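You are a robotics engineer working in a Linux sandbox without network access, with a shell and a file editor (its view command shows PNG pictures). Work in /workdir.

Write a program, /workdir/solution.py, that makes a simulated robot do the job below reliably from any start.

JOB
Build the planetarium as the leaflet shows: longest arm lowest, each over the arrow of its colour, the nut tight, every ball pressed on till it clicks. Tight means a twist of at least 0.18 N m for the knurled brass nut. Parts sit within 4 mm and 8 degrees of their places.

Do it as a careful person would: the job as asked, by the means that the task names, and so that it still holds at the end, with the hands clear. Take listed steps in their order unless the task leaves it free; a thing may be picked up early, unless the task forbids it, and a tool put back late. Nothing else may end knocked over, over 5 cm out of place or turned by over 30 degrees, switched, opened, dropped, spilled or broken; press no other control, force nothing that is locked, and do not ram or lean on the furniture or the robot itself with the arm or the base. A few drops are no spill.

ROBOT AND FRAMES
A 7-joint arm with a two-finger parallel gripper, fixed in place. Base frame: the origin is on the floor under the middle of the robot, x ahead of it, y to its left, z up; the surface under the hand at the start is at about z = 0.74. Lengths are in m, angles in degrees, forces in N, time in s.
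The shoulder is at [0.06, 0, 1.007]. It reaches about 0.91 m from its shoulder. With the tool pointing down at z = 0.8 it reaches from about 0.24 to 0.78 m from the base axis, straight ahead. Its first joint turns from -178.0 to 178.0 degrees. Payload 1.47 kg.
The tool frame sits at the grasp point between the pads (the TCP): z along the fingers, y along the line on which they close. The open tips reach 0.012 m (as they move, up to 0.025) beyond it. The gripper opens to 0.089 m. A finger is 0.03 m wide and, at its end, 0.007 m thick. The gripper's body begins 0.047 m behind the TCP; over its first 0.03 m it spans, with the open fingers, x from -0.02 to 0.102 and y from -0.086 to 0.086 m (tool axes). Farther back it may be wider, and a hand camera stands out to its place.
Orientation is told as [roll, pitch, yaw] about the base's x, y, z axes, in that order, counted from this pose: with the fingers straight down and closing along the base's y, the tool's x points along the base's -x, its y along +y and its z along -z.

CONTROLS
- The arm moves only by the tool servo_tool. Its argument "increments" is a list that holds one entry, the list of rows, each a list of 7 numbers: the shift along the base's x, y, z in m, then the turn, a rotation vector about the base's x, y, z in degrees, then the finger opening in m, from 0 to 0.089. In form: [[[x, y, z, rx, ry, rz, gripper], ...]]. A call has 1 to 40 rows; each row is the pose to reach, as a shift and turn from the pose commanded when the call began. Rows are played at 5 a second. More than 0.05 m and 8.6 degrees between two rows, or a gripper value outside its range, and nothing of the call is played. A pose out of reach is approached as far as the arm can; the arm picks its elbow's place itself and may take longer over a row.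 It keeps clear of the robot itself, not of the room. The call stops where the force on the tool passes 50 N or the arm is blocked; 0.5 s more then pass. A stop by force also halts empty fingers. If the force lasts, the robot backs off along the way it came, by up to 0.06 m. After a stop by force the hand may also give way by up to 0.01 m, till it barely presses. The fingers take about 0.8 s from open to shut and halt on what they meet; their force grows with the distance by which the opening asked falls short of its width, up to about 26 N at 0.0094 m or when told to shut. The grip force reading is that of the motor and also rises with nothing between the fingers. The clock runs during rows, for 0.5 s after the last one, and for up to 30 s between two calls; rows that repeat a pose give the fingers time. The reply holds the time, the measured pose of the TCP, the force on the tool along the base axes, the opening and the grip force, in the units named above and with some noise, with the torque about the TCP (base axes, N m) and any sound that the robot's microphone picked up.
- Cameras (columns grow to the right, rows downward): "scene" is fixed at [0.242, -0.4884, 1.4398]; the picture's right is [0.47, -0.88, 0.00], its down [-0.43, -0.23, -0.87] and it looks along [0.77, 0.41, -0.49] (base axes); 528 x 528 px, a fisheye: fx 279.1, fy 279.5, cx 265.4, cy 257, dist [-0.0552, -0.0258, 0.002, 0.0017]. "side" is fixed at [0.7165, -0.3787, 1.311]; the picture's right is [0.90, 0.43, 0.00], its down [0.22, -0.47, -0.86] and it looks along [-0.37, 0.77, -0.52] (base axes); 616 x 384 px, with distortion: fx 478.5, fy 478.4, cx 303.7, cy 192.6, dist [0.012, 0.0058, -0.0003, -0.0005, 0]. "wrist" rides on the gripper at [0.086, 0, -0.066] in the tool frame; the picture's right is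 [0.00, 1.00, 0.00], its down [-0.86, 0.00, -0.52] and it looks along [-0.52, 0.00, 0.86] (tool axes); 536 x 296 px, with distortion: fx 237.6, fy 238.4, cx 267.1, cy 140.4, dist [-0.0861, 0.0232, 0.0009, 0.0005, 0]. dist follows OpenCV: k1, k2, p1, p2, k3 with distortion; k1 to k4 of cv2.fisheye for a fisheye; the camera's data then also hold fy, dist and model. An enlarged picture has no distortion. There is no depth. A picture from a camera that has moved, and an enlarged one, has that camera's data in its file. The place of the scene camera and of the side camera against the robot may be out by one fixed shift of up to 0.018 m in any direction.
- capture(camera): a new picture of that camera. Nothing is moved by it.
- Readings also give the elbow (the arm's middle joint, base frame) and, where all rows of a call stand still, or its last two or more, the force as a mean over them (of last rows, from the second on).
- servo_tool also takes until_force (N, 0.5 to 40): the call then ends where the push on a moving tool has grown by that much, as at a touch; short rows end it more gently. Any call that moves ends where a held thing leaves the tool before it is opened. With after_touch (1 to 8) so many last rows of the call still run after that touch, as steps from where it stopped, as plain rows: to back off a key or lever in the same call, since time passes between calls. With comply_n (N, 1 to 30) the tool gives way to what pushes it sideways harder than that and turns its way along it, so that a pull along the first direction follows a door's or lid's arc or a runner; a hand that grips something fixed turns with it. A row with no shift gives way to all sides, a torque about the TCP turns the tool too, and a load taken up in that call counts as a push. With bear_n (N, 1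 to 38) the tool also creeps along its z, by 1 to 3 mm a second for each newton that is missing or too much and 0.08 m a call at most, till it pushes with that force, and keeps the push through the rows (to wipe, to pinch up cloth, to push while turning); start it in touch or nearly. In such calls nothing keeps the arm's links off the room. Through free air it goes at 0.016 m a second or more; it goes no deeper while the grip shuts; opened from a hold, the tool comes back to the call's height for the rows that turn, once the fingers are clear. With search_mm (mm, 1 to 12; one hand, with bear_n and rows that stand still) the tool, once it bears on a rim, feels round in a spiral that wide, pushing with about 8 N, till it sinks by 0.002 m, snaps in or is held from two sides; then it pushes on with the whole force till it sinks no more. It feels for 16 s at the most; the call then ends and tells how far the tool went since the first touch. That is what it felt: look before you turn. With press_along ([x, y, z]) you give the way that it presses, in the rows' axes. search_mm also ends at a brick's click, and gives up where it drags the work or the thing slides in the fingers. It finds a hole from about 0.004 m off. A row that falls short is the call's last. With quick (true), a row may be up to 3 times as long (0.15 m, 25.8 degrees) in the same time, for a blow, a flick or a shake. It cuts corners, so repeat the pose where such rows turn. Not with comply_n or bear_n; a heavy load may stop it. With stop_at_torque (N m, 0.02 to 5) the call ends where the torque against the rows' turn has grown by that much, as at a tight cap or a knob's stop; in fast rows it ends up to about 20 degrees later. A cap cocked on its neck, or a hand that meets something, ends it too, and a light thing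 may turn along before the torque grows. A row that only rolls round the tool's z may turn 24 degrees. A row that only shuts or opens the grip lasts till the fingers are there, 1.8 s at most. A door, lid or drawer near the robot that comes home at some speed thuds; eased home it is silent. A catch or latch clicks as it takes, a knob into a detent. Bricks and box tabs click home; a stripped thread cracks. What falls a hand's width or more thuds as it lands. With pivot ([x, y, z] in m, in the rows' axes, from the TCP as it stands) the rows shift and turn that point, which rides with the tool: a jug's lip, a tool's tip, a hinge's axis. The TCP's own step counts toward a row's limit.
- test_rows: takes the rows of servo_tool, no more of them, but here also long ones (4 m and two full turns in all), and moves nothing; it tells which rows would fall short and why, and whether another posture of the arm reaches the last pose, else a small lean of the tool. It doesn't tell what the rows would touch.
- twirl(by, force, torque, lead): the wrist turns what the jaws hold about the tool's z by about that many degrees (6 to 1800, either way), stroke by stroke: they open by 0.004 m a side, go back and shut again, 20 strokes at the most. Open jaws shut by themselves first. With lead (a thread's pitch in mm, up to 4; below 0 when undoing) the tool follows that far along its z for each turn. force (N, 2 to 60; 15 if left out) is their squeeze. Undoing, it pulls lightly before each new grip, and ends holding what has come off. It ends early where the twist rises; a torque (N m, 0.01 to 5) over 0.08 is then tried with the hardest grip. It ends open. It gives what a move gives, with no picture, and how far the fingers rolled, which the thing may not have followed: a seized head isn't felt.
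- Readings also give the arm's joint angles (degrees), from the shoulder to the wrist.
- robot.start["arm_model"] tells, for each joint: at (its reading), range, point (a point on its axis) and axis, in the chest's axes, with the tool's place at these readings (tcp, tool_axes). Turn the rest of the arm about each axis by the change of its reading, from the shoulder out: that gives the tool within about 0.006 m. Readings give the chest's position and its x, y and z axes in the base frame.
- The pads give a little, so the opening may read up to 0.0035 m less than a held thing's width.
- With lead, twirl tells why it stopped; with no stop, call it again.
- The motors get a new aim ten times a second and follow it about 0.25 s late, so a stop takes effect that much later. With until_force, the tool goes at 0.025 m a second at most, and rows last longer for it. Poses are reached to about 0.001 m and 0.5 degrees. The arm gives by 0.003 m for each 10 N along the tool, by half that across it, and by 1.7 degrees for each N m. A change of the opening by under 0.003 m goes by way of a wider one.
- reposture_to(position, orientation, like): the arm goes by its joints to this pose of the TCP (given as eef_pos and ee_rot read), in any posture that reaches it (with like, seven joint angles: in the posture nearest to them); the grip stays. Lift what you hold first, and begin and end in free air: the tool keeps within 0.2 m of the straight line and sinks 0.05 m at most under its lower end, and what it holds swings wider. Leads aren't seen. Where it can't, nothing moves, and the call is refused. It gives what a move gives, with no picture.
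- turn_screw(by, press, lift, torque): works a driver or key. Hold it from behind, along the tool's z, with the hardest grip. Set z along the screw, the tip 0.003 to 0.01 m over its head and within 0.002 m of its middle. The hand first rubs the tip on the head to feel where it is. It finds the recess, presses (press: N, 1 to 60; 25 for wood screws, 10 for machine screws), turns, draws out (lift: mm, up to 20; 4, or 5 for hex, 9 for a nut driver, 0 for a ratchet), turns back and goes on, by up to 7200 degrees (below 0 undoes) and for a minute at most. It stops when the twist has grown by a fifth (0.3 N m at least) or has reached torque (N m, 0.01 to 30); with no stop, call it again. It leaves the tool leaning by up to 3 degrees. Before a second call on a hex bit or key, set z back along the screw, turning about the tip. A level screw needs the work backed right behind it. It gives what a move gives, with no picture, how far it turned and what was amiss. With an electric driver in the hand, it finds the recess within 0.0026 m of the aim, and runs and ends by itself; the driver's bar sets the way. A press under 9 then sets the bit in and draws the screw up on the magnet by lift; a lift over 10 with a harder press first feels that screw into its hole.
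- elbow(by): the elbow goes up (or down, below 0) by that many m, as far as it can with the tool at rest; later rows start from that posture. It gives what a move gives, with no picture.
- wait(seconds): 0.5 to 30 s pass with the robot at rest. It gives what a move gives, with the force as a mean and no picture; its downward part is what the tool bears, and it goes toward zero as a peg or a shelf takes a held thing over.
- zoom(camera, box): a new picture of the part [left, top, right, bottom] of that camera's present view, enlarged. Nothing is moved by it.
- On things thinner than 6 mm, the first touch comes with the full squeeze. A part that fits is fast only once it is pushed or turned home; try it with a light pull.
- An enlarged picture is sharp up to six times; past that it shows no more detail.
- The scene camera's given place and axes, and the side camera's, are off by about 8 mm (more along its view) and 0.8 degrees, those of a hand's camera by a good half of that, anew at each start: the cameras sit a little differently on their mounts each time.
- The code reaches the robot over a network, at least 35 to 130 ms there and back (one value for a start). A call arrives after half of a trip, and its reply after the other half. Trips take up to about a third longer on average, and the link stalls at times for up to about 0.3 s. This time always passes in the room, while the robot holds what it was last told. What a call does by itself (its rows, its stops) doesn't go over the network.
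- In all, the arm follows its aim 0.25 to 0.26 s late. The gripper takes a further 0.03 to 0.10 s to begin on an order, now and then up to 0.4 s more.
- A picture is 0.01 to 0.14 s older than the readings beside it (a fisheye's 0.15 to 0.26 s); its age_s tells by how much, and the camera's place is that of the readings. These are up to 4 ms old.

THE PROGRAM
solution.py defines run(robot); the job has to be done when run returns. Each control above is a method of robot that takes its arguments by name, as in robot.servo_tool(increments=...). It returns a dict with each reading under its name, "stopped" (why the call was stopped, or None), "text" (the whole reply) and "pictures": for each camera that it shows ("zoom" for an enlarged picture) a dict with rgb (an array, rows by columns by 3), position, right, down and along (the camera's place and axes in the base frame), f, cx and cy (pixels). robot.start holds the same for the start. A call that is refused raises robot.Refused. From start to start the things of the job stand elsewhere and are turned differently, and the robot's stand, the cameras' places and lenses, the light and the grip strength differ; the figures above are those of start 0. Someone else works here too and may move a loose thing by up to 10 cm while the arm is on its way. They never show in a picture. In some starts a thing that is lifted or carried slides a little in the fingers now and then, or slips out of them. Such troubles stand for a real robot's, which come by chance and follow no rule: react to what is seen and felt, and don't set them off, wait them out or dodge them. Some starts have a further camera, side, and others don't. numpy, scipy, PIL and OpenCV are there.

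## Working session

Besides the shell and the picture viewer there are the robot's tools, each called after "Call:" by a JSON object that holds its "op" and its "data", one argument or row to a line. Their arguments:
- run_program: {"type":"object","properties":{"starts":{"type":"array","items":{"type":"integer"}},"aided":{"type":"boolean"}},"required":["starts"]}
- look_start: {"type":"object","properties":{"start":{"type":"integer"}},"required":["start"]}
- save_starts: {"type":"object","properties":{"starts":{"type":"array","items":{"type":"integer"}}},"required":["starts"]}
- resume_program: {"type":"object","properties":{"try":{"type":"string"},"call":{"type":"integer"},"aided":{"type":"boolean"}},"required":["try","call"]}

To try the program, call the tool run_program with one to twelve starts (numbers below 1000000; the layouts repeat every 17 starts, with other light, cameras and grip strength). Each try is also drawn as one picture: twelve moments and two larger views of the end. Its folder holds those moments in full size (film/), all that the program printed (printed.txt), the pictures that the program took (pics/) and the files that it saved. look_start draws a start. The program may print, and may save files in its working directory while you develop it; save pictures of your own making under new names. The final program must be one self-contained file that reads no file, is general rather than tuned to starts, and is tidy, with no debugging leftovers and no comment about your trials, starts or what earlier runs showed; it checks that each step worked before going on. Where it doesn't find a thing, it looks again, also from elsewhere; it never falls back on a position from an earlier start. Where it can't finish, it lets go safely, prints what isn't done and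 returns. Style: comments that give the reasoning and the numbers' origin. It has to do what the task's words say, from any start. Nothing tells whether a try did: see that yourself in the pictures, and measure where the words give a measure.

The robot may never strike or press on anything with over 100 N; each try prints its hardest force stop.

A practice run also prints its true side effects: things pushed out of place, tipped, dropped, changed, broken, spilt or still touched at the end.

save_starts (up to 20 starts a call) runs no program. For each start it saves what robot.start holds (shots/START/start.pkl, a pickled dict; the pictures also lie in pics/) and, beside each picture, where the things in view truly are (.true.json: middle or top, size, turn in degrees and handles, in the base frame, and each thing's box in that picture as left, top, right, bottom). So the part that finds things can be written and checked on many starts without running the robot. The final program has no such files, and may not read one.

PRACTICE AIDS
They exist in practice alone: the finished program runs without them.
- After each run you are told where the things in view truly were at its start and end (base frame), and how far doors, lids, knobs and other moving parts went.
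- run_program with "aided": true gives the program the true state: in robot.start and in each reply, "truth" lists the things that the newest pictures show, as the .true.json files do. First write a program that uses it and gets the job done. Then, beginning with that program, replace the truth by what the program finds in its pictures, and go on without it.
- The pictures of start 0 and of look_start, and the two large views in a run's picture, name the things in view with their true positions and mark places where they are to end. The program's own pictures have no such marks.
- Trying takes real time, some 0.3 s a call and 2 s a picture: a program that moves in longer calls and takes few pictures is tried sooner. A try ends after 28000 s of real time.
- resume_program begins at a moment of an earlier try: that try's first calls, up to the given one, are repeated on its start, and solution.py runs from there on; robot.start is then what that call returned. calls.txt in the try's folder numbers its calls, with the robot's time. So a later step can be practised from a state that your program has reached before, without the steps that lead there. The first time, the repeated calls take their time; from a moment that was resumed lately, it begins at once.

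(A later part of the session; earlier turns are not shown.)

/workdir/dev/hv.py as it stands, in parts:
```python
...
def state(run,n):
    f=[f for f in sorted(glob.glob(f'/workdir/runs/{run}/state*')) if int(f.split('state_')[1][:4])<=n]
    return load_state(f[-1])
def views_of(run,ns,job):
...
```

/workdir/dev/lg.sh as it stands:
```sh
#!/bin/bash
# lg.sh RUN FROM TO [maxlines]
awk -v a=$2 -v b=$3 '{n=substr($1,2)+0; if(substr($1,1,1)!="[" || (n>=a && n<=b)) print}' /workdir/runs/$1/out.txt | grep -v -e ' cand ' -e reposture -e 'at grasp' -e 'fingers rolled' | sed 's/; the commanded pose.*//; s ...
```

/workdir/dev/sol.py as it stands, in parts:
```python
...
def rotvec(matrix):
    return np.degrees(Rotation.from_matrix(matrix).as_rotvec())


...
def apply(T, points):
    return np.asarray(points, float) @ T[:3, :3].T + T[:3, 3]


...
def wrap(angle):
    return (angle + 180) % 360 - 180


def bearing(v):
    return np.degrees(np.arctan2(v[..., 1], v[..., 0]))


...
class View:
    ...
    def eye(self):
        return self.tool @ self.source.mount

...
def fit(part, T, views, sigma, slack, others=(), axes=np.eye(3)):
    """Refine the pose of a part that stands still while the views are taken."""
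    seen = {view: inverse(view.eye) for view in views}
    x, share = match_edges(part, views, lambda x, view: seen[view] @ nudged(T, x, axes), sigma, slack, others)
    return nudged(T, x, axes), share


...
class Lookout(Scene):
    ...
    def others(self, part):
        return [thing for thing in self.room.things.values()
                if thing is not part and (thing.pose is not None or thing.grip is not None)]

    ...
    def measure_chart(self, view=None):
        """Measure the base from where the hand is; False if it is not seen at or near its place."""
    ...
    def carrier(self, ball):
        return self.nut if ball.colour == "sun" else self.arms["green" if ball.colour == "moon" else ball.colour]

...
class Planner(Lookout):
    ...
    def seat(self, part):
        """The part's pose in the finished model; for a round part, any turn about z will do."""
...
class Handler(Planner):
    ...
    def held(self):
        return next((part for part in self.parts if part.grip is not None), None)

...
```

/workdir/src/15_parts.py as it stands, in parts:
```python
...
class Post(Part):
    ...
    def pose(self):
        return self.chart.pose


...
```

```bash
cd /workdir; for d in runs/023_start{100,101,104,105,111}; do echo == $d; awk '/grip (sun|moon|.* planet)/{p=1} /grip (ring|.* arm|nut)/{p=0} p' $d/out.txt | grep -E -A6 "over seat" | grep -E "over seat|lower|rubbed|heard|check" | sed 's/; the commanded pose.*//; s/the force on the tool changed by as much as was asked/force/; s/  */ /g' | cut -c1-150 | head -48; done
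```

```text
== runs/023_start100
[578 1134s] over seat [ 0.17 0.5 10.37] 0.33
[579 1138s] <servo_tool> heard: snap stopped in row 16: force
[579 1138s] lower [0.47 0.3 6.67] [-0.3 -0.3 0.1]
[583 1141s] check sun 0.99 [ 0.02 -0.16 0.07] [-0.06 -0. -0. ]
[613 1189s] over seat [0.12 0.2 9.74] 0.31
[614 1193s] lower [0.72 0.3 5.84] [-0.2 0.6 1.2]
[615 1196s] lower [0. 0.4 4.8] [0.55 1.15 4.26]
[629 1210s] over seat [-0.24 -0.83 9.41] 0.28
[630 1214s] <servo_tool> heard: snap stopped in row 15: force
[630 1214s] lower [-0.24 0.47 6.81] [0.5 1.2 1.7]
[634 1217s] check red planet 1.0 [ 0.14 -0.8 -0.19] [-0.19 0.15 0. ]
[665 1269s] over seat [0.04 0.04 9.04] 0.21
[666 1273s] <servo_tool> heard: snap stopped in row 18: force
[666 1273s] lower [0.64 0.94 7.04] [0.7 0.7 1.2]
[670 1276s] check green planet 0.94 [0.77 0.7 0.28] [ 0.2 -0.04 -0. ]
[698 1322s] over seat [ 0.28 0.79 10.95] 0.39
[699 1326s] <servo_tool> heard: snap stopped in row 16: force
[699 1326s] lower [0.08 0.19 5.45] [-0.4 -0.8 -0.1]
[703 1330s] check white planet 0.97 [ 0.17 0.24 -1.32] [-0.08 -0.16 0. ]
[732 1380s] over seat [ 0.03 -0.35 9.46] 0.36
[733 1383s] <servo_tool> heard: snap stopped in row 14: force
[733 1383s] lower [-0.07 0.05 7.26] [-0.2 -0.8 0.4]
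[737 1387s] check brown planet 1.0 [-0.15 0.2 0.31] [-0.02 -0.04 0. ]
[793 1505s] over seat [-0.06 -0.04 9.6 ] 0.23
[794 1508s] <servo_tool> heard: snap stopped in row 15: force
[794 1508s] lower [ 0.24 -0.14 7.1 ] [-1.1 -0.4 0. ]
[798 1512s] check moon 1.0 [ 0.46 -0.41 0.47] [-0.1 -0.13 -0. ]
[836 1574s] over seat [ 0.57 -0.42 9.48] 0.19
[837 1577s] <servo_tool> heard: snap stopped in row 15: force
[837 1577s] lower [0.17 0.18 7.28] [ 0.5 -0.3 2. ]
[841 1580s] check blue planet 1.0 [0.47 0.71 0.24] [ 0.17 -0.19 -0. ]
[871 1628s] over seat [ 0.18 0.24 10.11] 0.04
[872 1631s] <servo_tool> heard: snap stopped in row 15: force
[872 1631s] lower [-0.12 0.24 6.81] [0.3 0.3 0.8]
[876 1634s] check teal planet 0.99 [-0.61 -0.17 -0.07] [-0.29 -0.02 0. ]
[905 1676s] over seat [ 0.6 0.41 10.12] 0.13
[906 1680s] <servo_tool> heard: snap stopped in row 13: force
[906 1680s] lower [ 0.4 -0.29 6.72] [-3.2 -0.6 0.3]
[910 1683s] check yellow planet 0.96 [0.7 0.08 0.27] [ 0.19 -0.31 -0. ]
[937 1724s] over seat [-0.11 0.26 10.4 ] 0.22
[938 1728s] <servo_tool> heard: snap stopped in row 17: force
[938 1728s] lower [0.69 0.06 6.1 ] [0.9 0.2 0.6]
[942 1731s] check orange planet 0.93 [ 0.53 -0.09 -0.71] [-0.02 0. -0. ]
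== runs/023_start101
[397 758s] over seat [ 0.24 -0.21 10.45] 0.12
[398 762s] <servo_tool> heard: snap stopped in row 16: force
[398 762s] lower [ 0.24 -0.01 6.55] [ 1.3 -1.5 -0.2]
[402 765s] check sun 0.93 [ 0.2 0.09 -0.02] [ 0.01 -0. 0. ]
[429 813s] over seat [ 0.01 -0.28 10.14] 0.11
[430 817s] <servo_tool> heard: snap stopped in row 15: force
[430 817s] lower [-0.09 -0.08 6.54] [-1.6 -0.9 0. ]
[434 820s] check red planet 0.98 [-0.25 -0.19 -0.63] [0.01 0. 0. ]
[458 860s] over seat [ 0.21 0.22 10.52] 0.28
[459 863s] <servo_tool> heard: snap stopped in row 14: force
[459 863s] lower [ 0.11 -0.48 8.52] [-0.1 -0.4 0.9]
[463 866s] check green planet 0.98 [0.68 0.18 0.98] [ 0.15 -0.17 0. ]
[485 906s] over seat [ 0.24 0.2 10.72] 0.24
[486 910s] <servo_tool> heard: snap stopped in row 16: force
[486 910s] lower [0.64 0.5 6.62] [-0.9 0.7 -0.4]
[490 913s] check white planet 0.92 [ 0.04 0.34 -0.21] [-0.14 0.18 -0. ]
[519 954s] over seat [-0.09 0.54 9.44] 0.06
[520 958s] <servo_tool> heard: snap stopped in row 15: force
[520 958s] lower [0.41 0.34 7.74] [-0.3 2.4 1.2]
[524 961s] check brown planet 0.95 [0.3 0.22 0.21] [ 0. -0. -0.]
[637 1098s] over seat [-0.19 -0.02 10.59] 0.17
[638 1101s] <servo_tool> heard: snap stopped in row 14: force
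[638 1101s] lower [0.11 0.98 8.39] [1.3 0.9 0.7]
[642 1104s] check moon 0.95 [0.23 0.15 1.24] [ 0.01 -0.18 0. ]
[668 1145s] over seat [-0.25 0.15 9.99] 0.13
[669 1148s] lower [-1.05 -0.95 14.69] [-0.3 0.3 1.4]
[670 1150s] rubbed [ 0.51 0.27 -0.09] [-0.6 -0.3 2.8]
[671 1152s] rubbed [-0.94 2.04 -0.61] [2.1 2.2 1. ]
[672 1155s] rubbed [-1.45 -3.51 -2.2 ] [-0.3 -0.8 -0.2]
[673 1157s] rubbed [ 1.83 -1.35 -6.19] [-2.7 -4. 3. ]
[694 1182s] over seat [ 1.31 -0.5 9.64] 0.11
[695 1185s] lower [ 0.31 -0.8 9.14] [ 0.5 -0.6 1.6]
[696 1187s] rubbed [-0.09 0.35 0.18] [-0.7 -3.2 1.2]
[697 1189s] rubbed [-0.46 0.86 -0.02] [ 0.8 -3. 2.5]
[698 1192s] rubbed [-0.61 -0. -0.36] [0.5 1.3 3. ]
[699 1194s] rubbed [ 0.36 -0.68 -0.29] [-3.8 2.3 4. ]
[732 1243s] over seat [ 0.06 -0.13 9.89] 0.14
[733 1247s] <servo_tool> heard: snap stopped in row 16: force
[733 1247s] lower [0.76 0.57 7.59] [0.2 2.4 0.8]
[737 1250s] check teal planet 1.0 [0.23 0.3 0.3 ] [-0.16 -0.11 0. ]
[769 1300s] over seat [-0.38 0.18 9.82] 0.29
[770 1304s] <servo_tool> heard: snap stopped in row 16: force
[770 1304s] lower [1.12 0.18 7.92] [ 1.7 0.9 -1.1]
[774 1307s] check yellow planet 0.95 [0.55 0.23 0.65] [-0.01 0.59 0. ]
[803 1349s] over seat [-0.03 -0.54 10.47] 0.06
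[804 1353s] <servo_tool> heard: snap stopped in row 15: force
[804 1353s] lower [ 0.67 -0.24 7.57] [3.2 0.4 0.8]
[808 1356s] check orange planet 0.94 [ 0.3 -0.09 0.65] [ 0.07 -0.05 0. ]
== runs/023_start104
[425 861s] over seat [-0.07 0.14 10.23] 0.2
[426 865s] <servo_tool> heard: snap stopped in row 16: force
[426 865s] lower [ 0.03 -0.26 6.93] [-1.4 -0.3 -0.3]
[430 868s] check sun 0.99 [-0.06 0.16 -0.16] [-0.02 -0. -0. ]
[457 911s] over seat [-0.59 -0.48 9.98] 0.14
[458 915s] <servo_tool> heard: snap stopped in row 16: force
[458 915s] lower [-0.09 -0.38 7.28] [ 0.4 -0.8 1.1]
[462 918s] check red planet 0.97 [ 0.14 -0.23 0.19] [ 0.16 -0.27 0. ]
[490 961s] over seat [ 0.18 -0.23 10.23] 0.38
[491 964s] lower [ 0.68 -0.83 15.73] [ 0.5 -0.5 1.9]
[492 966s] rubbed [-1. 1.02 -0.13] [-0.2 -0.3 2.3]
[493 968s] rubbed [-1.93 1.22 -0.9 ] [-1.9 0.9 2.3]
[494 971s] rubbed [ 0.92 -1.36 -0.69] [-1.3 1.5 3.1]
[495 973s] rubbed [-0.14 0.97 -1.83] [-4.7 2.1 5. ]
[505 982s] over seat [-0.16 -0.15 9.41] 0.35
[506 986s] lower [0.44 0.15 8.41] [-0.5 0.8 1.6]
[507 989s] lower [-0.3 0.4 8.6] [1.76 0.53 6.5 ]
[521 1002s] over seat [-0.45 -0.39 9.61] 0.25
[522 1006s] lower [ 0.45 -0.09 8.01] [-0.2 0.8 1.4]
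[523 1009s] <servo_tool> heard: snap
[523 1009s] lower [-0.7 -0.1 8.8] [1.92 0.75 6.63]
[527 1012s] check green planet 0.93 [-0.52 0.05 0.97] [-0.22 0.27 0. ]
[583 1106s] over seat [-0.34 0.07 9.16] 0.27
[584 1110s] <servo_tool> heard: snap stopped in row 17: force
[584 1110s] lower [-0.34 -0.33 6.66] [ 0.5 -1.9 0.5]
[588 1113s] check white planet 1.0 [-0.07 -0.14 -0.14] [0.06 0.06 0. ]
[610 1152s] over seat [ 0.05 -0.18 10.02] 0.37
[611 1155s] <servo_tool> heard: snap stopped in row 16: force
[611 1155s] lower [0.05 0.02 7.22] [-0.3 -1. 0. ]
[615 1158s] check brown planet 0.99 [-0.32 -0.01 0.23] [0.32 0.2 0. ]
[922 1815s] over seat [-0.2 0.25 9.76] 0.13
[923 1818s] <servo_tool> heard: snap stopped in row 16: force
[923 1818s] lower [-0.5 -0.15 8.26] [ 0.2 -0.2 0. ]
[927 1822s] check moon 0.99 [0.1 0.41 0.36] [-0.1 -0.16 -0. ]
[949 1857s] over seat [0.07 0.03 9.57] 0.28
[950 1860s] lower [-0.03 -0.57 8.57] [0.1 0.5 1.2]
[951 1862s] rubbed [ 0.18 0.28 -0.21] [-0.8 -1.3 2.3]
[952 1865s] rubbed [-0.54 0.45 -0.07] [ 2.6 -1.8 1.6]
[953 1867s] rubbed [-0.63 0.15 -0.1 ] [-0.6 1. 4.1]
[954 1870s] rubbed [ 0.17 -0.33 -0.43] [-7.1 1.3 4.1]
[965 1882s] over seat [ 0.31 -0.15 9.92] 0.1
[966 1886s] <servo_tool> heard: snap stopped in row 16: force
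[966 1886s] lower [0.51 0.05 8.52] [0.8 0.3 0.4]
[970 1889s] check blue planet 0.99 [-1.41 -0.51 0.76] [ 0.09 -0.13 0. ]
[994 1926s] over seat [ 0.08 0.14 10. ] 0.18
[995 1930s] <servo_tool> heard: snap stopped in row 15: force
[995 1930s] lower [-0.32 0.14 7.5 ] [ 0.1 -0.7 1.2]
[999 1933s] check teal planet 0.96 [-0.19 0.22 0.6 ] [ 0.08 -0.08 0. ]
== runs/023_start105
[394 801s] over seat [-0.08 0.28 9.86] 0.14
[395 805s] <servo_tool> heard: snap stopped in row 15: force
[395 805s] lower [ 0.02 -0.22 6.76] [0.6 0.3 0.4]
[399 808s] check sun 0.96 [0.38 0.09 0.04] [-0.07 0.01 -0. ]
[424 848s] over seat [ 0.08 -0.28 9.91] 0.23
[425 852s] <servo_tool> heard: snap stopped in row 16: force
[425 852s] lower [ 0.08 -0.38 6.41] [ 0. -1.7 1.5]
[429 856s] check red planet 1.0 [ 0.15 -0.73 -0.69] [ 0.16 -0.45 0. ]
[450 896s] over seat [ 0.08 -0.33 9.07] 0.25
[451 899s] <servo_tool> heard: snap stopped in row 13: force
[451 899s] lower [0.08 0.47 8.57] [ 0.5 -0.2 0.8]
[455 903s] check green planet 1.0 [0.96 0.39 1.05] [ 0.17 -0.16 0. ]
[478 943s] over seat [ 0.11 -0.12 9.54] 0.47
[479 947s] <servo_tool> heard: snap stopped in row 15: force
[479 947s] lower [0.21 0.58 5.94] [-1.4 2.2 0.4]
[483 950s] check white planet 0.99 [ 0.13 0.24 -0.59] [ 0.09 -0.26 0. ]
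[516 997s] over seat [-0.33 0.34 10.46] 0.27
[517 1001s] <servo_tool> heard: snap stopped in row 15: force
[517 1001s] lower [0.47 0.24 7.36] [1.2 0.2 0.6]
[521 1004s] check brown planet 0.99 [-0.01 -0.11 0.3 ] [-0.11 -0.11 -0. ]
[550 1050s] over seat [ 0.02 0.36 10.95] 0.16
[551 1054s] <servo_tool> heard: snap stopped in row 14: force
[551 1054s] lower [1.12 0.16 8.25] [0.4 0.5 0.6]
[555 1057s] check moon 1.0 [0.18 0.12 0.39] [-0.14 -0.04 0. ]
[580 1097s] over seat [ 0.05 0.33 10.87] 0.13
[581 1100s] <servo_tool> heard: snap stopped in row 13: force
[581 1100s] lower [0.25 0.33 8.77] [1.4 1.3 0.1]
[585 1104s] check blue planet 0.99 [0.14 0.52 1.64] [-0.12 -0.04 0. ]
[608 1141s] over seat [-0.31 0.15 9.8 ] 0.13
[609 1145s] <servo_tool> heard: snap stopped in row 16: force
[609 1145s] lower [0.29 0.65 7.4 ] [0.6 0.8 0.7]
[613 1148s] check teal planet 1.0 [0.27 0.71 0.63] [-0. 0.29 -0. ]
[637 1192s] over seat [ 0.15 0.09 10.43] 0.16
[638 1196s] <servo_tool> heard: snap stopped in row 16: force
[638 1196s] lower [0.45 0.29 7.03] [ 0.3 -1.4 0.7]
[642 1200s] check yellow planet 0.94 [-0.39 -0.1 -0.22] [ 0.13 -0.19 0. ]
[665 1236s] over seat [-0. 0.22 10.15] 0.06
[666 1239s] <servo_tool> heard: snap stopped in row 15: force
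[666 1239s] lower [ 0.1 -0.08 7.15] [1.1 0.3 0.7]
[670 1242s] check orange planet 0.9 [-0.39 0.27 -0.2 ] [ 0.03 -0.01 0. ]
== runs/023_start111
[415 868s] over seat [ 0.02 0.34 10.52] 0.13
[416 872s] <servo_tool> heard: snap stopped in row 13: force
[416 872s] lower [-0.28 0.34 7.22] [-0.1 0.2 0.8]
[420 875s] check sun 0.94 [-0.13 -0.17 -0.19] [0.03 0.02 0. ]
[447 916s] over seat [ 0.29 0.01 10.77] 0.19
[448 920s] <servo_tool> heard: snap stopped in row 15: force
[448 920s] lower [0.19 0.11 7.47] [-0.1 -0.3 0.5]
[452 923s] check red planet 1.0 [ 0.19 0.43 -0.24] [-0.12 -0.26 -0. ]
[478 964s] over seat [-0.21 -0.54 10.11] 0.46
[479 968s] <servo_tool> heard: snap stopped in row 15: force
[479 968s] lower [-0.31 -0.04 8.51] [0.4 0.1 1.5]
[483 971s] check green planet 1.0 [-0.41 -0.4 0.45] [-0.08 -0.17 -0. ]
[533 1084s] over seat [-0.01 -0.01 9.51] 0.13
[534 1088s] <servo_tool> heard: snap stopped in row 15: force
[534 1088s] lower [ 0.39 -0.01 6.91] [ 0.4 -0.4 2.4]
[538 1091s] check white planet 0.98 [-0.01 0.12 -0.34] [-0.07 0.02 -0. ]
[561 1132s] over seat [-0.19 -0.19 9.64] 0.23
[562 1135s] <servo_tool> heard: snap stopped in row 14: force
[562 1135s] lower [ 0.01 -0.19 7.54] [ 0.4 -0.6 -0.2]
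[566 1138s] check brown planet 0.97 [-0.18 -0.34 0.18] [-0. 0.29 0. ]
[770 1569s] over seat [0.22 0.17 9.41] 0.16
[771 1572s] lower [-0.18 -0.23 9.21] [-2.1 -0.2 0.7]
[772 1574s] rubbed [ 0.28 0.33 -0.49] [-2.2 -1.7 4. ]
[773 1577s] rubbed [-0.48 0.48 -0.3 ] [ 1.5 -2. 1.9]
[774 1579s] rubbed [-0.85 -0.21 -0.91] [0.1 0.1 3.4]
[775 1582s] rubbed [ 0.51 -0.79 -0.8 ] [-4.5 -0.5 3.9]
[785 1595s] over seat [ 0.27 0.11 10.29] 0.15
[786 1599s] lower [0.07 0.11 7.69] [-1.7 -0.4 1. ]
[787 1602s] <servo_tool> heard: snap
[787 1602s] lower [-0.3 -0.2 8.7] [ 0.69 -0.59 6.75]
[791 1606s] check moon 0.82 [ 0.59 -0.19 1.03] [0.56 0.71 0. ]
[817 1647s] over seat [-0.23 0.1 10.32] 0.17
[818 1650s] <servo_tool> heard: snap stopped in row 14: force
[818 1650s] lower [-0.23 0.6 8.42] [ 0.1 -0.2 0.8]
[822 1653s] check blue planet 0.97 [-0.3 0.46 0.68] [ 0.06 0.28 -0. ]
[850 1705s] over seat [ 0.13 0. 10.24] 0.26
[851 1708s] <servo_tool> heard: snap stopped in row 13: force
[851 1708s] lower [0.33 0. 8.24] [ 0.7 -0.1 0.8]
[855 1712s] check teal planet 1.0 [-0.03 -0.02 0.47] [ 0.1 -0.02 -0. ]
[876 1752s] over seat [-0.11 0.05 10.53] 0.16
[877 1755s] <servo_tool> heard: snap stopped in row 15: force
[877 1755s] lower [0.89 1.15 8.43] [2.2 0.1 1. ]
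[881 1759s] check yellow planet 0.96 [0.71 0.56 0.88] [-0.39 0.08 0. ]
[908 1803s] over seat [-0.01 -0.11 9.85] 0.13
[909 1806s] lower [-0.31 -0.21 10.25] [0. 0.1 0.2]
[910 1809s] <servo_tool> heard: snap
[910 1809s] rubbed [-0.42 -0.22 -4.19] [-2.6 -3.4 2.5]
[914 1813s] check orange planet 0.82 [-2.02 -0.43 -1.31] [-0.09 -0.02 -0. ]
```

```bash
cd /workdir; dev/lg.sh 023_start100 609 640 60 260; dev/lg.sh 023_start111 765 800 60 260
```

```text
[609 1186s] stub in hand 0.5 13.09
[609 1186s] grip red planet 0.96 [-10.71 0.12 19.4] [-0.05 0.12 0.19] [0.35 -0.15 -0.4] 17.3
[610 1186s] chart 0.96 [525.56 37.64 740.11] [-0.15 0.06 -0.01] [0. 0. -0.08]
[611 1186s] arm red arm 0.92 [-0.16 -0.01 -0.34] [0.02 0.13 -0.94] pin [1.06 0.98 -0.52]
[613 1189s] over seat [0.12 0.2 9.74] 0.31
[614 1193s] stopped in row 16: force
[614 1193s] lower [0.72 0.3 5.84] [-0.2 0.6 1.2]
[615 1196s] lower [0. 0.4 4.8] [0.55 1.15 4.26]
[616 1197s] TROUBLE red planet it did not click
[620 1202s] stub in hand 0.5 11.58
[620 1202s] grip red planet 0.99 [-13.86 0.17 16.8] [-0.05 0.04 -4.09] [-0.03 -0.65 0.02] 17.2
[621 1202s] chart 0.99 [526.02 37.29 740.13] [0.46 -0.35 0.02] [0. 0. -0.02]
[622 1202s] arm red arm 0.95 [-0.05 -0.02 -0.17] [0.06 0.04 0.52] pin [-0.49 -0.5 -0.24]
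[629 1210s] over seat [-0.24 -0.83 9.41] 0.28
[630 1214s] heard: snap stopped in row 15: force
[630 1214s] lower [-0.24 0.47 6.81] [0.5 1.2 1.7]
[633 1217s] chart 0.99 [525.62 37.65 740.14] [-0.4 0.36 0.] [-0. 0. -0.07]
[634 1217s] check red planet 1.0 [0.14 -0.8 -0.19] [-0.19 0.15 0.]
[639 1226s] review []
[640 1226s] confirm green planet 0.89 [517.51 -405.33 751.19] [-0.31 -0.48 -1.27] [0. -0. 0.]
[765 1564s] stub in hand 0.7 -0.75
[765 1564s] grip moon 0.83 [9.26 0.18 17.63] [-0.03 0.18 -2.57] [0.02 -0.01 -0.01] 12.9
[766 1564s] chart 0.99 [579.68 56.36 740.53] [-0.48 -0.2 -0.] [0. -0. 0.]
[767 1564s] arm green arm 0.84 [-0.26 -0.13 0.04] [0.1 -0.13 0.21] pin [-0.47 0.05 0.26]
[770 1569s] over seat [0.22 0.17 9.41] 0.16
[771 1572s] stopped in row 14: force
[771 1572s] lower [-0.18 -0.23 9.21] [-2.1 -0.2 0.7]
[772 1574s] rubbed [0.28 0.33 -0.49] [-2.2 -1.7 4.]
[773 1577s] rubbed [-0.48 0.48 -0.3] [1.5 -2. 1.9]
[774 1579s] rubbed [-0.85 -0.21 -0.91] [0.1 0.1 3.4]
[775 1582s] rubbed [0.51 -0.79 -0.8] [-4.5 -0.5 3.9]
[776 1584s] lower [1. 0. 6.6] [-1.9 -0.98 8.14]
[777 1586s] TROUBLE moon it did not click
[781 1592s] stub in hand 1.85 1.22
[781 1592s] grip moon 1.0 [8.81 0.29 16.52] [-0.03 0.11 -1.2] [-0. 0. 0.] 11.9
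[782 1592s] chart 1.0 [579.55 56.59 740.53] [-0.13 0.24 0.] [-0. -0. -0.03]
[783 1592s] arm green arm 0.8 [0.25 0.11 0.22] [-0.04 -0.09 0.33] pin [-0.01 0.55 0.32]
[785 1595s] over seat [0.27 0.11 10.29] 0.15
[786 1599s] stopped in row 17: force
[786 1599s] lower [0.07 0.11 7.69] [-1.7 -0.4 1.]
[787 1602s] heard: snap
[787 1602s] lower [-0.3 -0.2 8.7] [0.69 -0.59 6.75]
[790 1606s] chart 1.0 [578.6 56.08 740.53] [-0.95 -0.52 -0.] [0. 0. -0.11]
[791 1606s] check moon 0.82 [0.59 -0.19 1.03] [0.56 0.71 0.]
[795 1611s] chart 1.0 [579.61 57.05 740.53] [1.01 0.98 0.] [-0. 0. 0.19]
[795 1611s] review []
[796 1611s] confirm blue planet 1.0 [600.96 -95.65 754.27] [-0.28 0.24 -0.47] [-0. -0. 0.]
[799 1614s] orient blue planet 0.99 spare -0.08 tilt 1.54 -127.05 evidence 6.25
[799 1614s] plan blue planet True 0.71 0.33 25.0 39.0 42 [-0. 0. 15.64] lean -20.0
```

```bash
cd /workdir/dev; cat t_h.py; cat hv.py; cat pics.py; ls ../runs/023_start101 | head -30; ls ../runs/023_start101/pics | head; cat harness.py 2>/dev/null | head -120
```

```text
from hv import *
from mont import mont
import re,sys
ims=[]
for run,n in [('023_start100',251),('023_start111',94),('023_start102',272),('023_start107',315),('023_start111',288),('023_start101',0)][:5]:
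    f=[f for f in sorted(glob.glob(f'/workdir/runs/{run}/state_*held*')) if int(f.split('state_')[1][:4])<=n][-1]
    j=load_state(f); part=j.held()
    v=views_of(run,[n],j)[0]
    j.picture=lambda p,v=v:v
    out=[]; sol.log=lambda *a:out.append(a)
    j.measure_grip(part); print(run,out[-1])
    im=v.rgb[...,::-1].copy(); im=cv2.resize(im,None,fx=1.2,fy=1.2,interpolation=cv2.INTER_CUBIC)
    C=inverse(j.camera.mount)@part.grip
    p,nn=v.outline(part,C); seen=apply(C,p); px=v.project(seen)
    clear=sample(v.depths(),px,cv2.INTER_NEAREST)>seen[:,2]+3
    off,con=v.nearest_edge(px,nn,3)
    for u,c,k in zip(px,clear,con): cv2.circle(im,tuple(int(x) for x in (1.2*u).round()),1,((0,160,0) if k>.9 else (0,0,255)) if c else (255,0,0),-1)
    ims.append(im)
mont(ims,2,'/workdir/v/a.png',1.)
from sol import *
import sol,glob,pickle,os,sys
def state(run,n):
    f=[f for f in sorted(glob.glob(f'/workdir/runs/{run}/state*')) if int(f.split('state_')[1][:4])<=n]
    return load_state(f[-1])
def views_of(run,ns,job):
    f=open(f'/workdir/runs/{run}/log.pkl','rb'); out={}; gap=89
    while True:
        try: n,name,k,d=pickle.load(f)
        except EOFError: break
        if isinstance(d,dict) and 'finger_gap' in d: gap=1000*d['finger_gap']
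        if n in ns and name=='zoom':
            p=d['pictures']['zoom']; p['rgb']=cv2.imdecode(p['rgb'],1); out[n]=View(job.camera,p); out[n].gap=gap
        if n>max(ns): break
    return [out[n] for n in ns if n in out]
"""pics.py cols scale RUN:call[,call] ... : the program's zoom pictures by call number"""
from sol import *
from mont import mont
import sys
ims=[]
for a in sys.argv[3:]:
    run,ns=a.split(':'); ns=list(map(int,ns.split(',')))
    f=open(f'/workdir/runs/{run}/log.pkl','rb'); import pickle
    while True:
        try: n,name,k,d=pickle.load(f)
        except EOFError: break
        if n in ns and name=='zoom':
            im=cv2.imdecode(d['pictures']['zoom']['rgb'],1)[...,::-1]; im=(255*(im/255.)**.8).astype(np.uint8).copy()
            cv2.putText(im,run[9:]+' '+str(n),(3,16),0,.6,(0,255,255),1); ims.append(im)
        if n>max(ns): break
mont(ims,int(sys.argv[1]),'/workdir/v/a.png',float(sys.argv[2]))
calls.txt
film
film.png
log.pkl
out.txt
pics
printed.txt
solution.py
state_0076_views.pkl
state_0080_cleared.pkl
state_0080_survey.pkl
state_0095_held_blue_arm.pkl
state_0111_blue_arm.pkl
state_0126_held_teal_arm.pkl
state_0142_teal_arm.pkl
state_0156_held_yellow_arm.pkl
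state_0172_yellow_arm.pkl
state_0188_held_orange_arm.pkl
state_0199_orange_arm.pkl
state_0210_held_red_arm.pkl
state_0230_red_arm.pkl
state_0238_trouble_green_arm.pkl
state_0258_held_green_arm.pkl
state_0277_green_arm.pkl
state_0292_held_white_arm.pkl
state_0308_white_arm.pkl
state_0321_held_brown_arm.pkl
state_0332_brown_arm.pkl
state_0347_held_nut.pkl
state_0371_nut.pkl
000_scene.json
000_scene.png
000_side.json
000_side.png
000_wrist.json
000_wrist.png
001_zoom.json
001_zoom.png
004_zoom.json
004_zoom.png

# ====================== dev harness (never in the final build)
import pickle as _pk, time as _time, os as _os, traceback as _tb, sys as _sys, io as _io
np.set_printoptions(precision=2, suppress=True, linewidth=200)
_DEV = dict(n=0, out=None, clock=0, t0=_time.time())
def log(*a):
    f = _DEV['out'] or _sys.stdout
    print('[%d %.0fs]' % (_DEV['n'], _DEV['clock']), *[round(float(x), 2) if isinstance(x, (float, np.floating)) else x for x in a], file=f, flush=True)
class _P(_pk.Pickler):
    def persistent_id(self, o):
        if isinstance(o, _Proxy): return ('robot',)
        if isinstance(o, type) and globals().get(o.__name__) is o and o.__module__ == _P.__module__: return ('cls', o.__name__)
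    def reducer_override(self, o):
        if isinstance(o, Part) or (type(o).__module__ == _P.__module__ and not isinstance(o, type) and not callable(o)):
            return (_mk_new(), (type(o),), o.__dict__)
        return NotImplemented
def _mk_new():
    import copyreg
    return copyreg._reconstructor if False else object.__new__
def load_state(path, robot=None):
    class U(_pk.Unpickler):
        def persistent_load(self, p): return robot if p[0] == 'robot' else globals()[p[1]]
    job = U(open(path, 'rb')).load()
    if not hasattr(job, 'bumps'):
        job.cloths, job.bumps = Heap(1), Heap(0)
        for k in [k for k in job.room.things if k.startswith('cloth ')]: job.cloths.enter(job.room.things.pop(k).beads)
        job.room.things.update(cloths=job.cloths, bumps=job.bumps)
    job.room.chart = job.chart; job.chart.placed = None, None
    for b in getattr(job, 'parts', []):
        if isinstance(b, (Ball, Arm)): b.__dict__.update(type(b)(b.colour).__dict__); b.placed = None, None
    return job
class Cloth(Part): pass
def checkpoint(job, name):
    if _DEV.get('replay'): return
    with open('state_%04d_%s.pkl' % (_DEV['n'], name.replace(' ', '_')), 'wb') as f: _P(f).dump(job)
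def keep(job, views):
    if _DEV.get('replay'): return
    job.views = views; checkpoint(job, 'views'); del job.views
class _Proxy:
    def __init__(s, robot):
        s._r = robot; s.start = robot.start; s.Refused = robot.Refused; s._f = open('log.pkl', 'wb'); s._w('start', {}, robot.start)
    def _w(s, name, k, d):
        if isinstance(d, dict) and 'pictures' in d:
            d = dict(d, pictures={c: dict(p, rgb=cv2.imencode('.png', p['rgb'], [cv2.IMWRITE_PNG_COMPRESSION, 1])[1]) for c, p in d['pictures'].items()})
        _pk.dump((_DEV['n'], name, k, d), s._f); s._f.flush()
    def __getattr__(s, name):
        if name.startswith('_'): raise AttributeError(name)
        def call(**k):
            try: d = getattr(s._r, name)(**k)
            except s.Refused as e:
                log('REFUSED', name, e); s._w(name, k, str(e)); raise
            _DEV['n'] += 1; _DEV['clock'] = d.get('clock', _DEV['clock']); s._w(name, k, d)
            if 'eef_pos' in d:
                extra = [l for l in d['text'].split('\n') if l.split(':')[0] not in ('clock','eef_pos','ee_rot','force','mean force','ft_torque','finger_gap','grip_force','joint angles','elbow','chest position','chest axes',"joints allow a turn about the tool's z of")]
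                if extra: log('  <%s>' % name, ' '.join(extra)[:330])
            return d
        return call
def read_log(path):
    f = open(path, 'rb')
    while True:
        try: n, name, k, d = _pk.load(f)
        except EOFError: return
        if isinstance(d, dict):
            for p in d.get('pictures', {}).values(): p['rgb'] = cv2.imdecode(p['rgb'], 1)
        yield n, name, k, d
class Replay(_Proxy):
    class Refused(Exception): pass
    class End(BaseException): pass
    def __init__(s, folder, after=0):
        s._it = read_log(folder + '/log.pkl'); n, _, _, s.start = next(s._it); _DEV['replay'] = True
        while n < after: n = next(s._it)[0]
        _DEV['n'] = n; s._peek = None
    def __getattr__(s, name):
        if name.startswith('_'): raise AttributeError(name)
        def call(**k):
            while True:
                item = s._peek or next(s._it, None); s._peek = None
                if item is None: raise s.End()
                n, nm, _, d = item
                if nm == name: break
                if name == 'test_rows': s._peek = item; return dict(text='', stopped=None)
                if name != 'zoom' and nm == 'zoom': log('replay: no', name, 'here'); s._peek = item; return s._last
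                log('replay: skipping', nm, 'for', name)
                if isinstance(d, dict) and 'eef_pos' in d: s._last = d
            _DEV['n'] = n
            if isinstance(d, str): raise s.Refused(d)
            if 'eef_pos' in d: s._last = d; _DEV['clock'] = d['clock']
            return d
        return call
_plain_run = run
def run(robot):
    _DEV['out'] = open('out.txt', 'w')
    if RESUME: _DEV['n'] = int(_os.path.basename(RESUME).split('_')[1])
    p = _Proxy(robot)
    try:
        if RESUME: resume(load_state(RESUME, p))
        else: _plain_run(p)
    except Exception:
        log(_tb.format_exc()); print(_tb.format_exc()[-700:])
    log('end; real', _time.time() - _DEV['t0'])
```

```bash
cd /workdir/dev; cat > t_c.py <<'E'
from hv import *
import re,sys
def cases(run):
    L=open(f'/workdir/runs/{run}/out.txt').read().split('\n')
    for i,l in enumerate(L):
        m=re.match(r'\[(\d+) \d+s\] arm (\w+ arm) ',l)
        if m: yield int(m[1]),m[2],l,[x for x in L[i+1:i+9] if 'lower' in x or 'snap' in x][:2]
for run in sys.argv[1:]:
    run='023_start'+run
    cs=list(cases(run))
    sol.log=lambda *a:None
    j0=state(run,9999)
    vs=dict(zip(sorted({k for c in cs for k in (c[0]-1,c[0])}),views_of(run,sorted({k for c in cs for k in (c[0]-1,c[0])}),j0)))
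    for n,name,l,after in cs:
        j=state(run,n); part=j.held()
        if part is None or j.carrier(part).name!=name: continue
        a,b=vs[n-1],vs[n]; a.source=b.source=j.camera
        j.hand.pose=b.tool; j.hand.gap=b.gap
        j.measure_chart(a)
        c=j.carrier(part); res=[]
        for views,sg in (([b],2),([a],2),([a,b],2)):
            T,share=fit(c,c.pose,views,(0.3,0.3,0.3,0.2,0.2,sg),5,j.others(c),c.pose[:3,:3])
            res.append('%.2f yaw %5.2f pin %s'%(share,rotvec(j.seat(c)[:3,:3].T@T[:3,:3])[2],np.round(apply(T,c.pins[part.colour])-apply(c.pose,c.pins[part.colour]),1)))
        sight=bearing(b.eye[:3,2])-bearing(c.pose[:3,0])
        print(run[9:],n,part.name[:6].ljust(6),'was %5.2f'%rotvec(j.seat(c)[:3,:3].T@c.pose[:3,:3])[2],'sight %4.0f'%wrap(sight),' | '.join(r.ljust(36) for r in res),'OK' if after and 'snap' in after[0] else 'MISS')
E
python3 t_c.py 100 101 104 111 105
```

```text
100 611 red pl was  0.19 sight  106 0.89 yaw -0.36 pin [ 0.7  0.5 -0.2]  | 0.85 yaw -1.29 pin [ 1.5  1.7 -0.5]  | 0.93 yaw -0.84 pin [ 1.1  1.1 -0.8]  MISS
100 622 red pl was -0.75 sight  138 0.95 yaw -0.23 pin [-0.5 -0.5 -0.2]  | 0.87 yaw -0.17 pin [-0.6 -0.4 -0.5]  | 0.87 yaw -0.21 pin [-0.5 -0.4 -0.4]  OK
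100 661 green  was  0.03 sight  128 0.96 yaw -1.59 pin [-1.9  0.9  0.7]  | 0.68 yaw -0.47 pin [-0.7  0.4  0.2]  | 0.88 yaw -1.51 pin [-1.8  0.9  0.8]  OK
100 691 white  was -0.58 sight -164 0.77 yaw -0.29 pin [-0.3  0.5 -0.2]  | 0.77 yaw  0.01 pin [-0.4  0.6 -0.1]  | 0.81 yaw -0.31 pin [ 0.1  0.9 -0.8]  OK
100 727 brown  was  0.26 sight  166 0.88 yaw  0.62 pin [ 0.4 -0.2  0.3]  | 0.78 yaw  0.69 pin [ 0.1 -0.3  0.1]  | 0.89 yaw  0.63 pin [ 0.4 -0.2  0.3]  OK
100 791 moon   was -1.59 sight -138 0.96 yaw -1.73 pin [-0.4 -0.1  0.3]  | 0.77 yaw -2.26 pin [-0.8 -0.1  0.3]  | 0.92 yaw -1.80 pin [-0.4 -0.1  0.4]  OK
100 829 blue p was  0.31 sight  110 0.98 yaw  0.03 pin [-1.2  0.2  1. ]  | 0.90 yaw  0.27 pin [-0. -0.  0.]     | 0.95 yaw -0.10 pin [-1.3 -0.1  1. ]  OK
100 867 teal p was -0.12 sight  121 1.00 yaw  0.59 pin [-1.6 -0.4  0.3]  | 0.93 yaw  0.59 pin [-1.3  0.2 -0.3]  | 0.92 yaw  0.56 pin [-1.3 -0.1 -0.1]  OK
100 898 yellow was -0.04 sight  -45 0.90 yaw -0.10 pin [-0.3 -0.1  0.3]  | 0.93 yaw -0.05 pin [-0. -0. -0.]     | 0.91 yaw -0.09 pin [-0.3 -0.1  0.3]  OK
100 933 orange was  0.01 sight -179 0.87 yaw  0.35 pin [ 0.1  0.5 -0.1]  | 0.74 yaw  0.48 pin [ 0.   0.6 -0. ]  | 0.88 yaw  0.48 pin [ 0.6  0.4 -0.7]  OK
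101 427 red pl was  0.06 sight  167 0.95 yaw -0.09 pin [ 0.3 -0.4 -0.4]  | 0.91 yaw -0.09 pin [ 0.4 -0.3 -0.4]  | 0.96 yaw -0.03 pin [ 0.4 -0.4 -0.5]  OK
101 455 green  was -0.06 sight -118 0.85 yaw -0.17 pin [ 1.6 -0.4  1.8]  | 0.32 yaw  0.93 pin [-0.7 -1.2 -0.1]  | 0.87 yaw -0.16 pin [ 1.7 -0.4  1.8]  OK
101 484 white  was -0.69 sight -147 0.89 yaw  0.19 pin [ 1.1  0.2 -0.2]  | 0.98 yaw  0.26 pin [ 1.   0.2 -0. ]  | 0.92 yaw  0.13 pin [ 1.1  0.3 -0.2]  OK
101 512 brown  was  0.28 sight -179 0.99 yaw -0.06 pin [ 0.3 -0.4  0.1]  | 0.97 yaw -0.20 pin [ 0.3 -0.4  0.1]  | 0.99 yaw  0.00 pin [ 0.3 -0.4  0.1]  OK
101 635 moon   was -0.18 sight  122 0.80 yaw  0.84 pin [-0.1 -1.4  0.3]  | 0.95 yaw  0.69 pin [-0.3 -1.3  0.1]  | 0.91 yaw  0.69 pin [-0.1 -1.2  0.3]  OK
101 665 blue p was -0.03 sight   91 0.99 yaw  1.38 pin [ 1.6 -3.3  0.6]  | 0.98 yaw  0.78 pin [ 1.  -2.   0.4]  | 0.95 yaw  0.75 pin [ 1.2 -1.9  0.6]  MISS
101 682 blue p was  1.37 sight  -74 0.90 yaw -0.13 pin [-1.3  3.7 -0. ]  | 0.97 yaw -0.08 pin [-1.   3.8  0. ]  | 0.95 yaw -0.10 pin [-1.3  3.8 -0. ]  MISS
101 687 blue p was  1.37 sight  -88 0.94 yaw -0.69 pin [-1.4  5.2 -0.1]  | 0.96 yaw  0.10 pin [-0.8  3.4  0.1]  | 0.93 yaw  0.04 pin [-1.   3.7  0.1]  MISS
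101 728 teal p was  0.06 sight -101 0.99 yaw  0.36 pin [-0.2  1.   0.6]  | 0.95 yaw  0.20 pin [-0.1  0.6  0.3]  | 0.96 yaw  0.25 pin [-0.3  0.9  0.5]  OK
101 762 yellow was -0.15 sight   93 0.98 yaw  1.22 pin [-2.7 -0.7  0. ]  | 0.96 yaw  0.53 pin [-1.5 -0.3  0. ]  | 0.96 yaw  0.57 pin [-1.6 -0.4  0.2]  OK
101 796 orange was  0.04 sight  -87 0.97 yaw -0.54 pin [-0.7  0.8  0.2]  | 0.96 yaw -0.23 pin [-0.2  0.5  0.1]  | 0.96 yaw -0.27 pin [-0.3  0.6  0.3]  OK
104 450 red pl was -0.04 sight -179 0.97 yaw -0.28 pin [0.3 0.3 0. ]     | 0.90 yaw -0.28 pin [0.3 0.3 0. ]     | 0.94 yaw -0.25 pin [0.3 0.3 0.1]     OK
104 483 green  was  0.09 sight  105 0.62 yaw  2.34 pin [3.  0.4 0.5]     | 0.69 yaw  2.57 pin [3.2 0.2 0.3]     | 0.71 yaw  1.70 pin [2.3 0.7 1.1]     MISS
104 502 green  was  2.27 sight  118 0.86 yaw  0.10 pin [-2.6  1.   1.5]  | 0.69 yaw  1.67 pin [-0.8  0.6  0.4]  | 0.85 yaw  0.13 pin [-2.6  1.1  1.5]  MISS
104 514 green  was  0.11 sight  106 0.91 yaw  0.28 pin [ 0.1 -0.2  0.3]  | 0.90 yaw  0.83 pin [ 0.9 -0.2 -0.1]  | 0.91 yaw  0.36 pin [ 0.2 -0.2  0.3]  MISS
104 582 white  was -0.90 sight -149 0.98 yaw  0.20 pin [-0.4  1.2 -0.7]  | 0.89 yaw  0.29 pin [-0.7  1.1 -0.3]  | 0.97 yaw  0.21 pin [-0.4  1.2 -0.7]  OK
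104 609 brown  was  0.19 sight -165 0.95 yaw  0.02 pin [0.1 0.4 0.1]     | 0.84 yaw -0.28 pin [0.1 0.4 0.1]     | 0.92 yaw  0.05 pin [0.2 0.4 0.1]     OK
104 920 moon   was  0.28 sight  136 0.81 yaw -0.19 pin [-0.8  0.1  0.4]  | 0.87 yaw -0.01 pin [-0.5 -0.1  0.1]  | 0.87 yaw  0.01 pin [-0.7  0.1  0.3]  OK
104 948 blue p was  0.03 sight   76 0.97 yaw  1.43 pin [2.6 2.6 0.2]     | 0.97 yaw  0.71 pin [1.2 1.3 0.1]     | 0.93 yaw  0.70 pin [1.  1.7 0.4]     MISS
104 962 blue p was  1.43 sight   73 0.93 yaw  1.59 pin [0.4 0.3 0.1]     | 0.97 yaw  1.01 pin [-0.7 -0.8 -0. ]  | 0.93 yaw  1.04 pin [-0.8 -0.5  0.3]  OK
104 991 teal p was  0.05 sight -152 0.94 yaw  0.06 pin [ 0.1 -0.2  0.4]  | 0.94 yaw  0.09 pin [-0.2  0.1 -0.1]  | 0.93 yaw  0.10 pin [ 0.  -0.2  0.4]  OK
104 1019 yellow was -0.11 sight  -62 0.99 yaw  0.31 pin [ 0.4 -0.8 -0.1]  | 0.98 yaw  0.54 pin [ 1.  -0.9 -0.1]  | 0.99 yaw  0.41 pin [ 0.6 -0.9 -0.1]  OK
104 1076 orange was  0.52 sight  -76 1.00 yaw  0.53 pin [ 0.3  0.  -0.3]  | 0.98 yaw  0.97 pin [-0.1  0.9 -0.1]  | 0.98 yaw  0.82 pin [ 0.1  0.6 -0.2]  OK
111 443 red pl was  0.02 sight -152 0.95 yaw  0.03 pin [ 0.4 -0.4 -0.1]  | 0.85 yaw  0.31 pin [ 0.4 -0.5 -0.2]  | 0.94 yaw  0.02 pin [ 0.4 -0.4 -0.1]  OK
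111 471 green  was  0.06 sight -122 0.94 yaw -0.09 pin [-0.7 -0.3  0.8]  | 0.95 yaw -0.02 pin [-0.8 -0.2  0.7]  | 0.95 yaw -0.10 pin [-0.8 -0.3  0.8]  OK
111 531 white  was -0.46 sight  169 0.89 yaw -0.24 pin [-0.6 -0.2 -0.7]  | 0.73 yaw -0.06 pin [-0.4 -0.3 -0.2]  | 0.89 yaw -0.30 pin [-0.6 -0.1 -0.7]  OK
111 560 brown  was -0.20 sight  178 0.98 yaw -0.62 pin [-0.6 -0.1  0. ]  | 0.98 yaw -0.97 pin [-0.6 -0.1 -0.1]  | 0.95 yaw -0.63 pin [-0.6 -0.1 -0. ]  OK
111 767 moon   was -0.09 sight  133 0.83 yaw  0.11 pin [-0.4  0.   0.2]  | 0.87 yaw  0.42 pin [-0.5  0.5  0.1]  | 0.87 yaw  0.38 pin [-0.7  0.3  0.3]  MISS
111 783 moon   was  0.12 sight   57 0.80 yaw  0.45 pin [-0.   0.6  0.3]  | 0.89 yaw  0.56 pin [-0.1  0.7  0.2]  | 0.89 yaw  0.47 pin [0.  0.6 0.3]     MISS
111 816 blue p was  0.05 sight -107 0.97 yaw -0.04 pin [-0.3 -0.6  0.7]  | 1.00 yaw  0.16 pin [-0.1  0.1 -0. ]  | 0.94 yaw  0.23 pin [-0.5 -0.2  0.7]  OK
111 849 teal p was  0.07 sight  -66 0.95 yaw -0.03 pin [-0.4  0.3  0.1]  | 0.97 yaw  0.24 pin [-0.  -0.4 -0.1]  | 0.92 yaw  0.21 pin [-0.2 -0.3 -0.1]  OK
111 875 yellow was -0.15 sight  -92 0.98 yaw -0.51 pin [-0.7 -0.3  0.2]  | 0.99 yaw  0.02 pin [0.1 0.4 0.1]     | 0.97 yaw -0.02 pin [-0.2  0.3  0.3]  OK
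111 904 orange was  0.09 sight  103 0.90 yaw -0.21 pin [ 0.6 -0.4  0.1]  | 0.91 yaw -0.10 pin [ 0.7 -0.2 -0.1]  | 0.97 yaw  0.04 pin [ 0.4 -0.4 -0.1]  MISS
105 422 red pl was -0.06 sight  -89 1.00 yaw  0.30 pin [-0.1  0.5 -0.2]  | 0.90 yaw  0.42 pin [-0.3  0.9 -0.2]  | 0.97 yaw  0.21 pin [-0.1  0.6 -0.4]  OK
105 449 green  was -0.03 sight -119 0.85 yaw -0.35 pin [1.4 0.1 1.6]     | 0.60 yaw -0.01 pin [ 1.  -0.2  0.9]  | 0.85 yaw -0.20 pin [1.4 0.1 1.7]     OK
105 475 white  was -0.77 sight  167 0.94 yaw  0.01 pin [ 1.1 -0.4 -0.8]  | 0.69 yaw  0.13 pin [ 0.9  0.1 -0.1]  | 0.96 yaw -0.02 pin [ 1.1 -0.5 -0.8]  OK
105 509 brown  was -0.15 sight -179 0.98 yaw -0.46 pin [ 0.3 -0.3  0.1]  | 1.00 yaw -0.58 pin [ 0.2 -0.2  0.1]  | 0.98 yaw -0.44 pin [ 0.3 -0.3  0.1]  OK
105 543 moon   was -0.35 sight   47 0.93 yaw  0.38 pin [-0.7 -0.9  0.7]  | 0.78 yaw  0.25 pin [-0.4 -0.8  0.2]  | 0.94 yaw  0.43 pin [-0.7 -0.9  0.6]  OK
105 575 blue p was -0.02 sight   31 0.90 yaw  0.47 pin [ 0.2 -1.3  0.2]  | 0.97 yaw  0.39 pin [ 0.2 -1.   0. ]  | 0.93 yaw  0.47 pin [ 0.2 -1.3  0.2]  OK
105 607 teal p was  0.04 sight  -74 0.96 yaw  0.81 pin [ 0.9  1.6 -0.2]  | 0.97 yaw  0.67 pin [ 0.7  1.4 -0.1]  | 0.96 yaw  0.65 pin [ 0.8  1.3 -0.4]  OK
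105 635 yellow was -0.10 sight   91 0.99 yaw  0.61 pin [-1.3 -0.6 -0. ]  | 0.96 yaw  0.45 pin [-0.8 -0.4 -0.2]  | 0.99 yaw  0.53 pin [-1.  -0.6 -0.1]  OK
105 664 orange was  0.41 sight  -89 0.99 yaw  0.48 pin [ 0.1 -0.  -0.1]  | 0.96 yaw  0.75 pin [ 0.8 -0.3 -0.1]  | 0.96 yaw  0.60 pin [ 0.5 -0.2 -0.1]  OK
```

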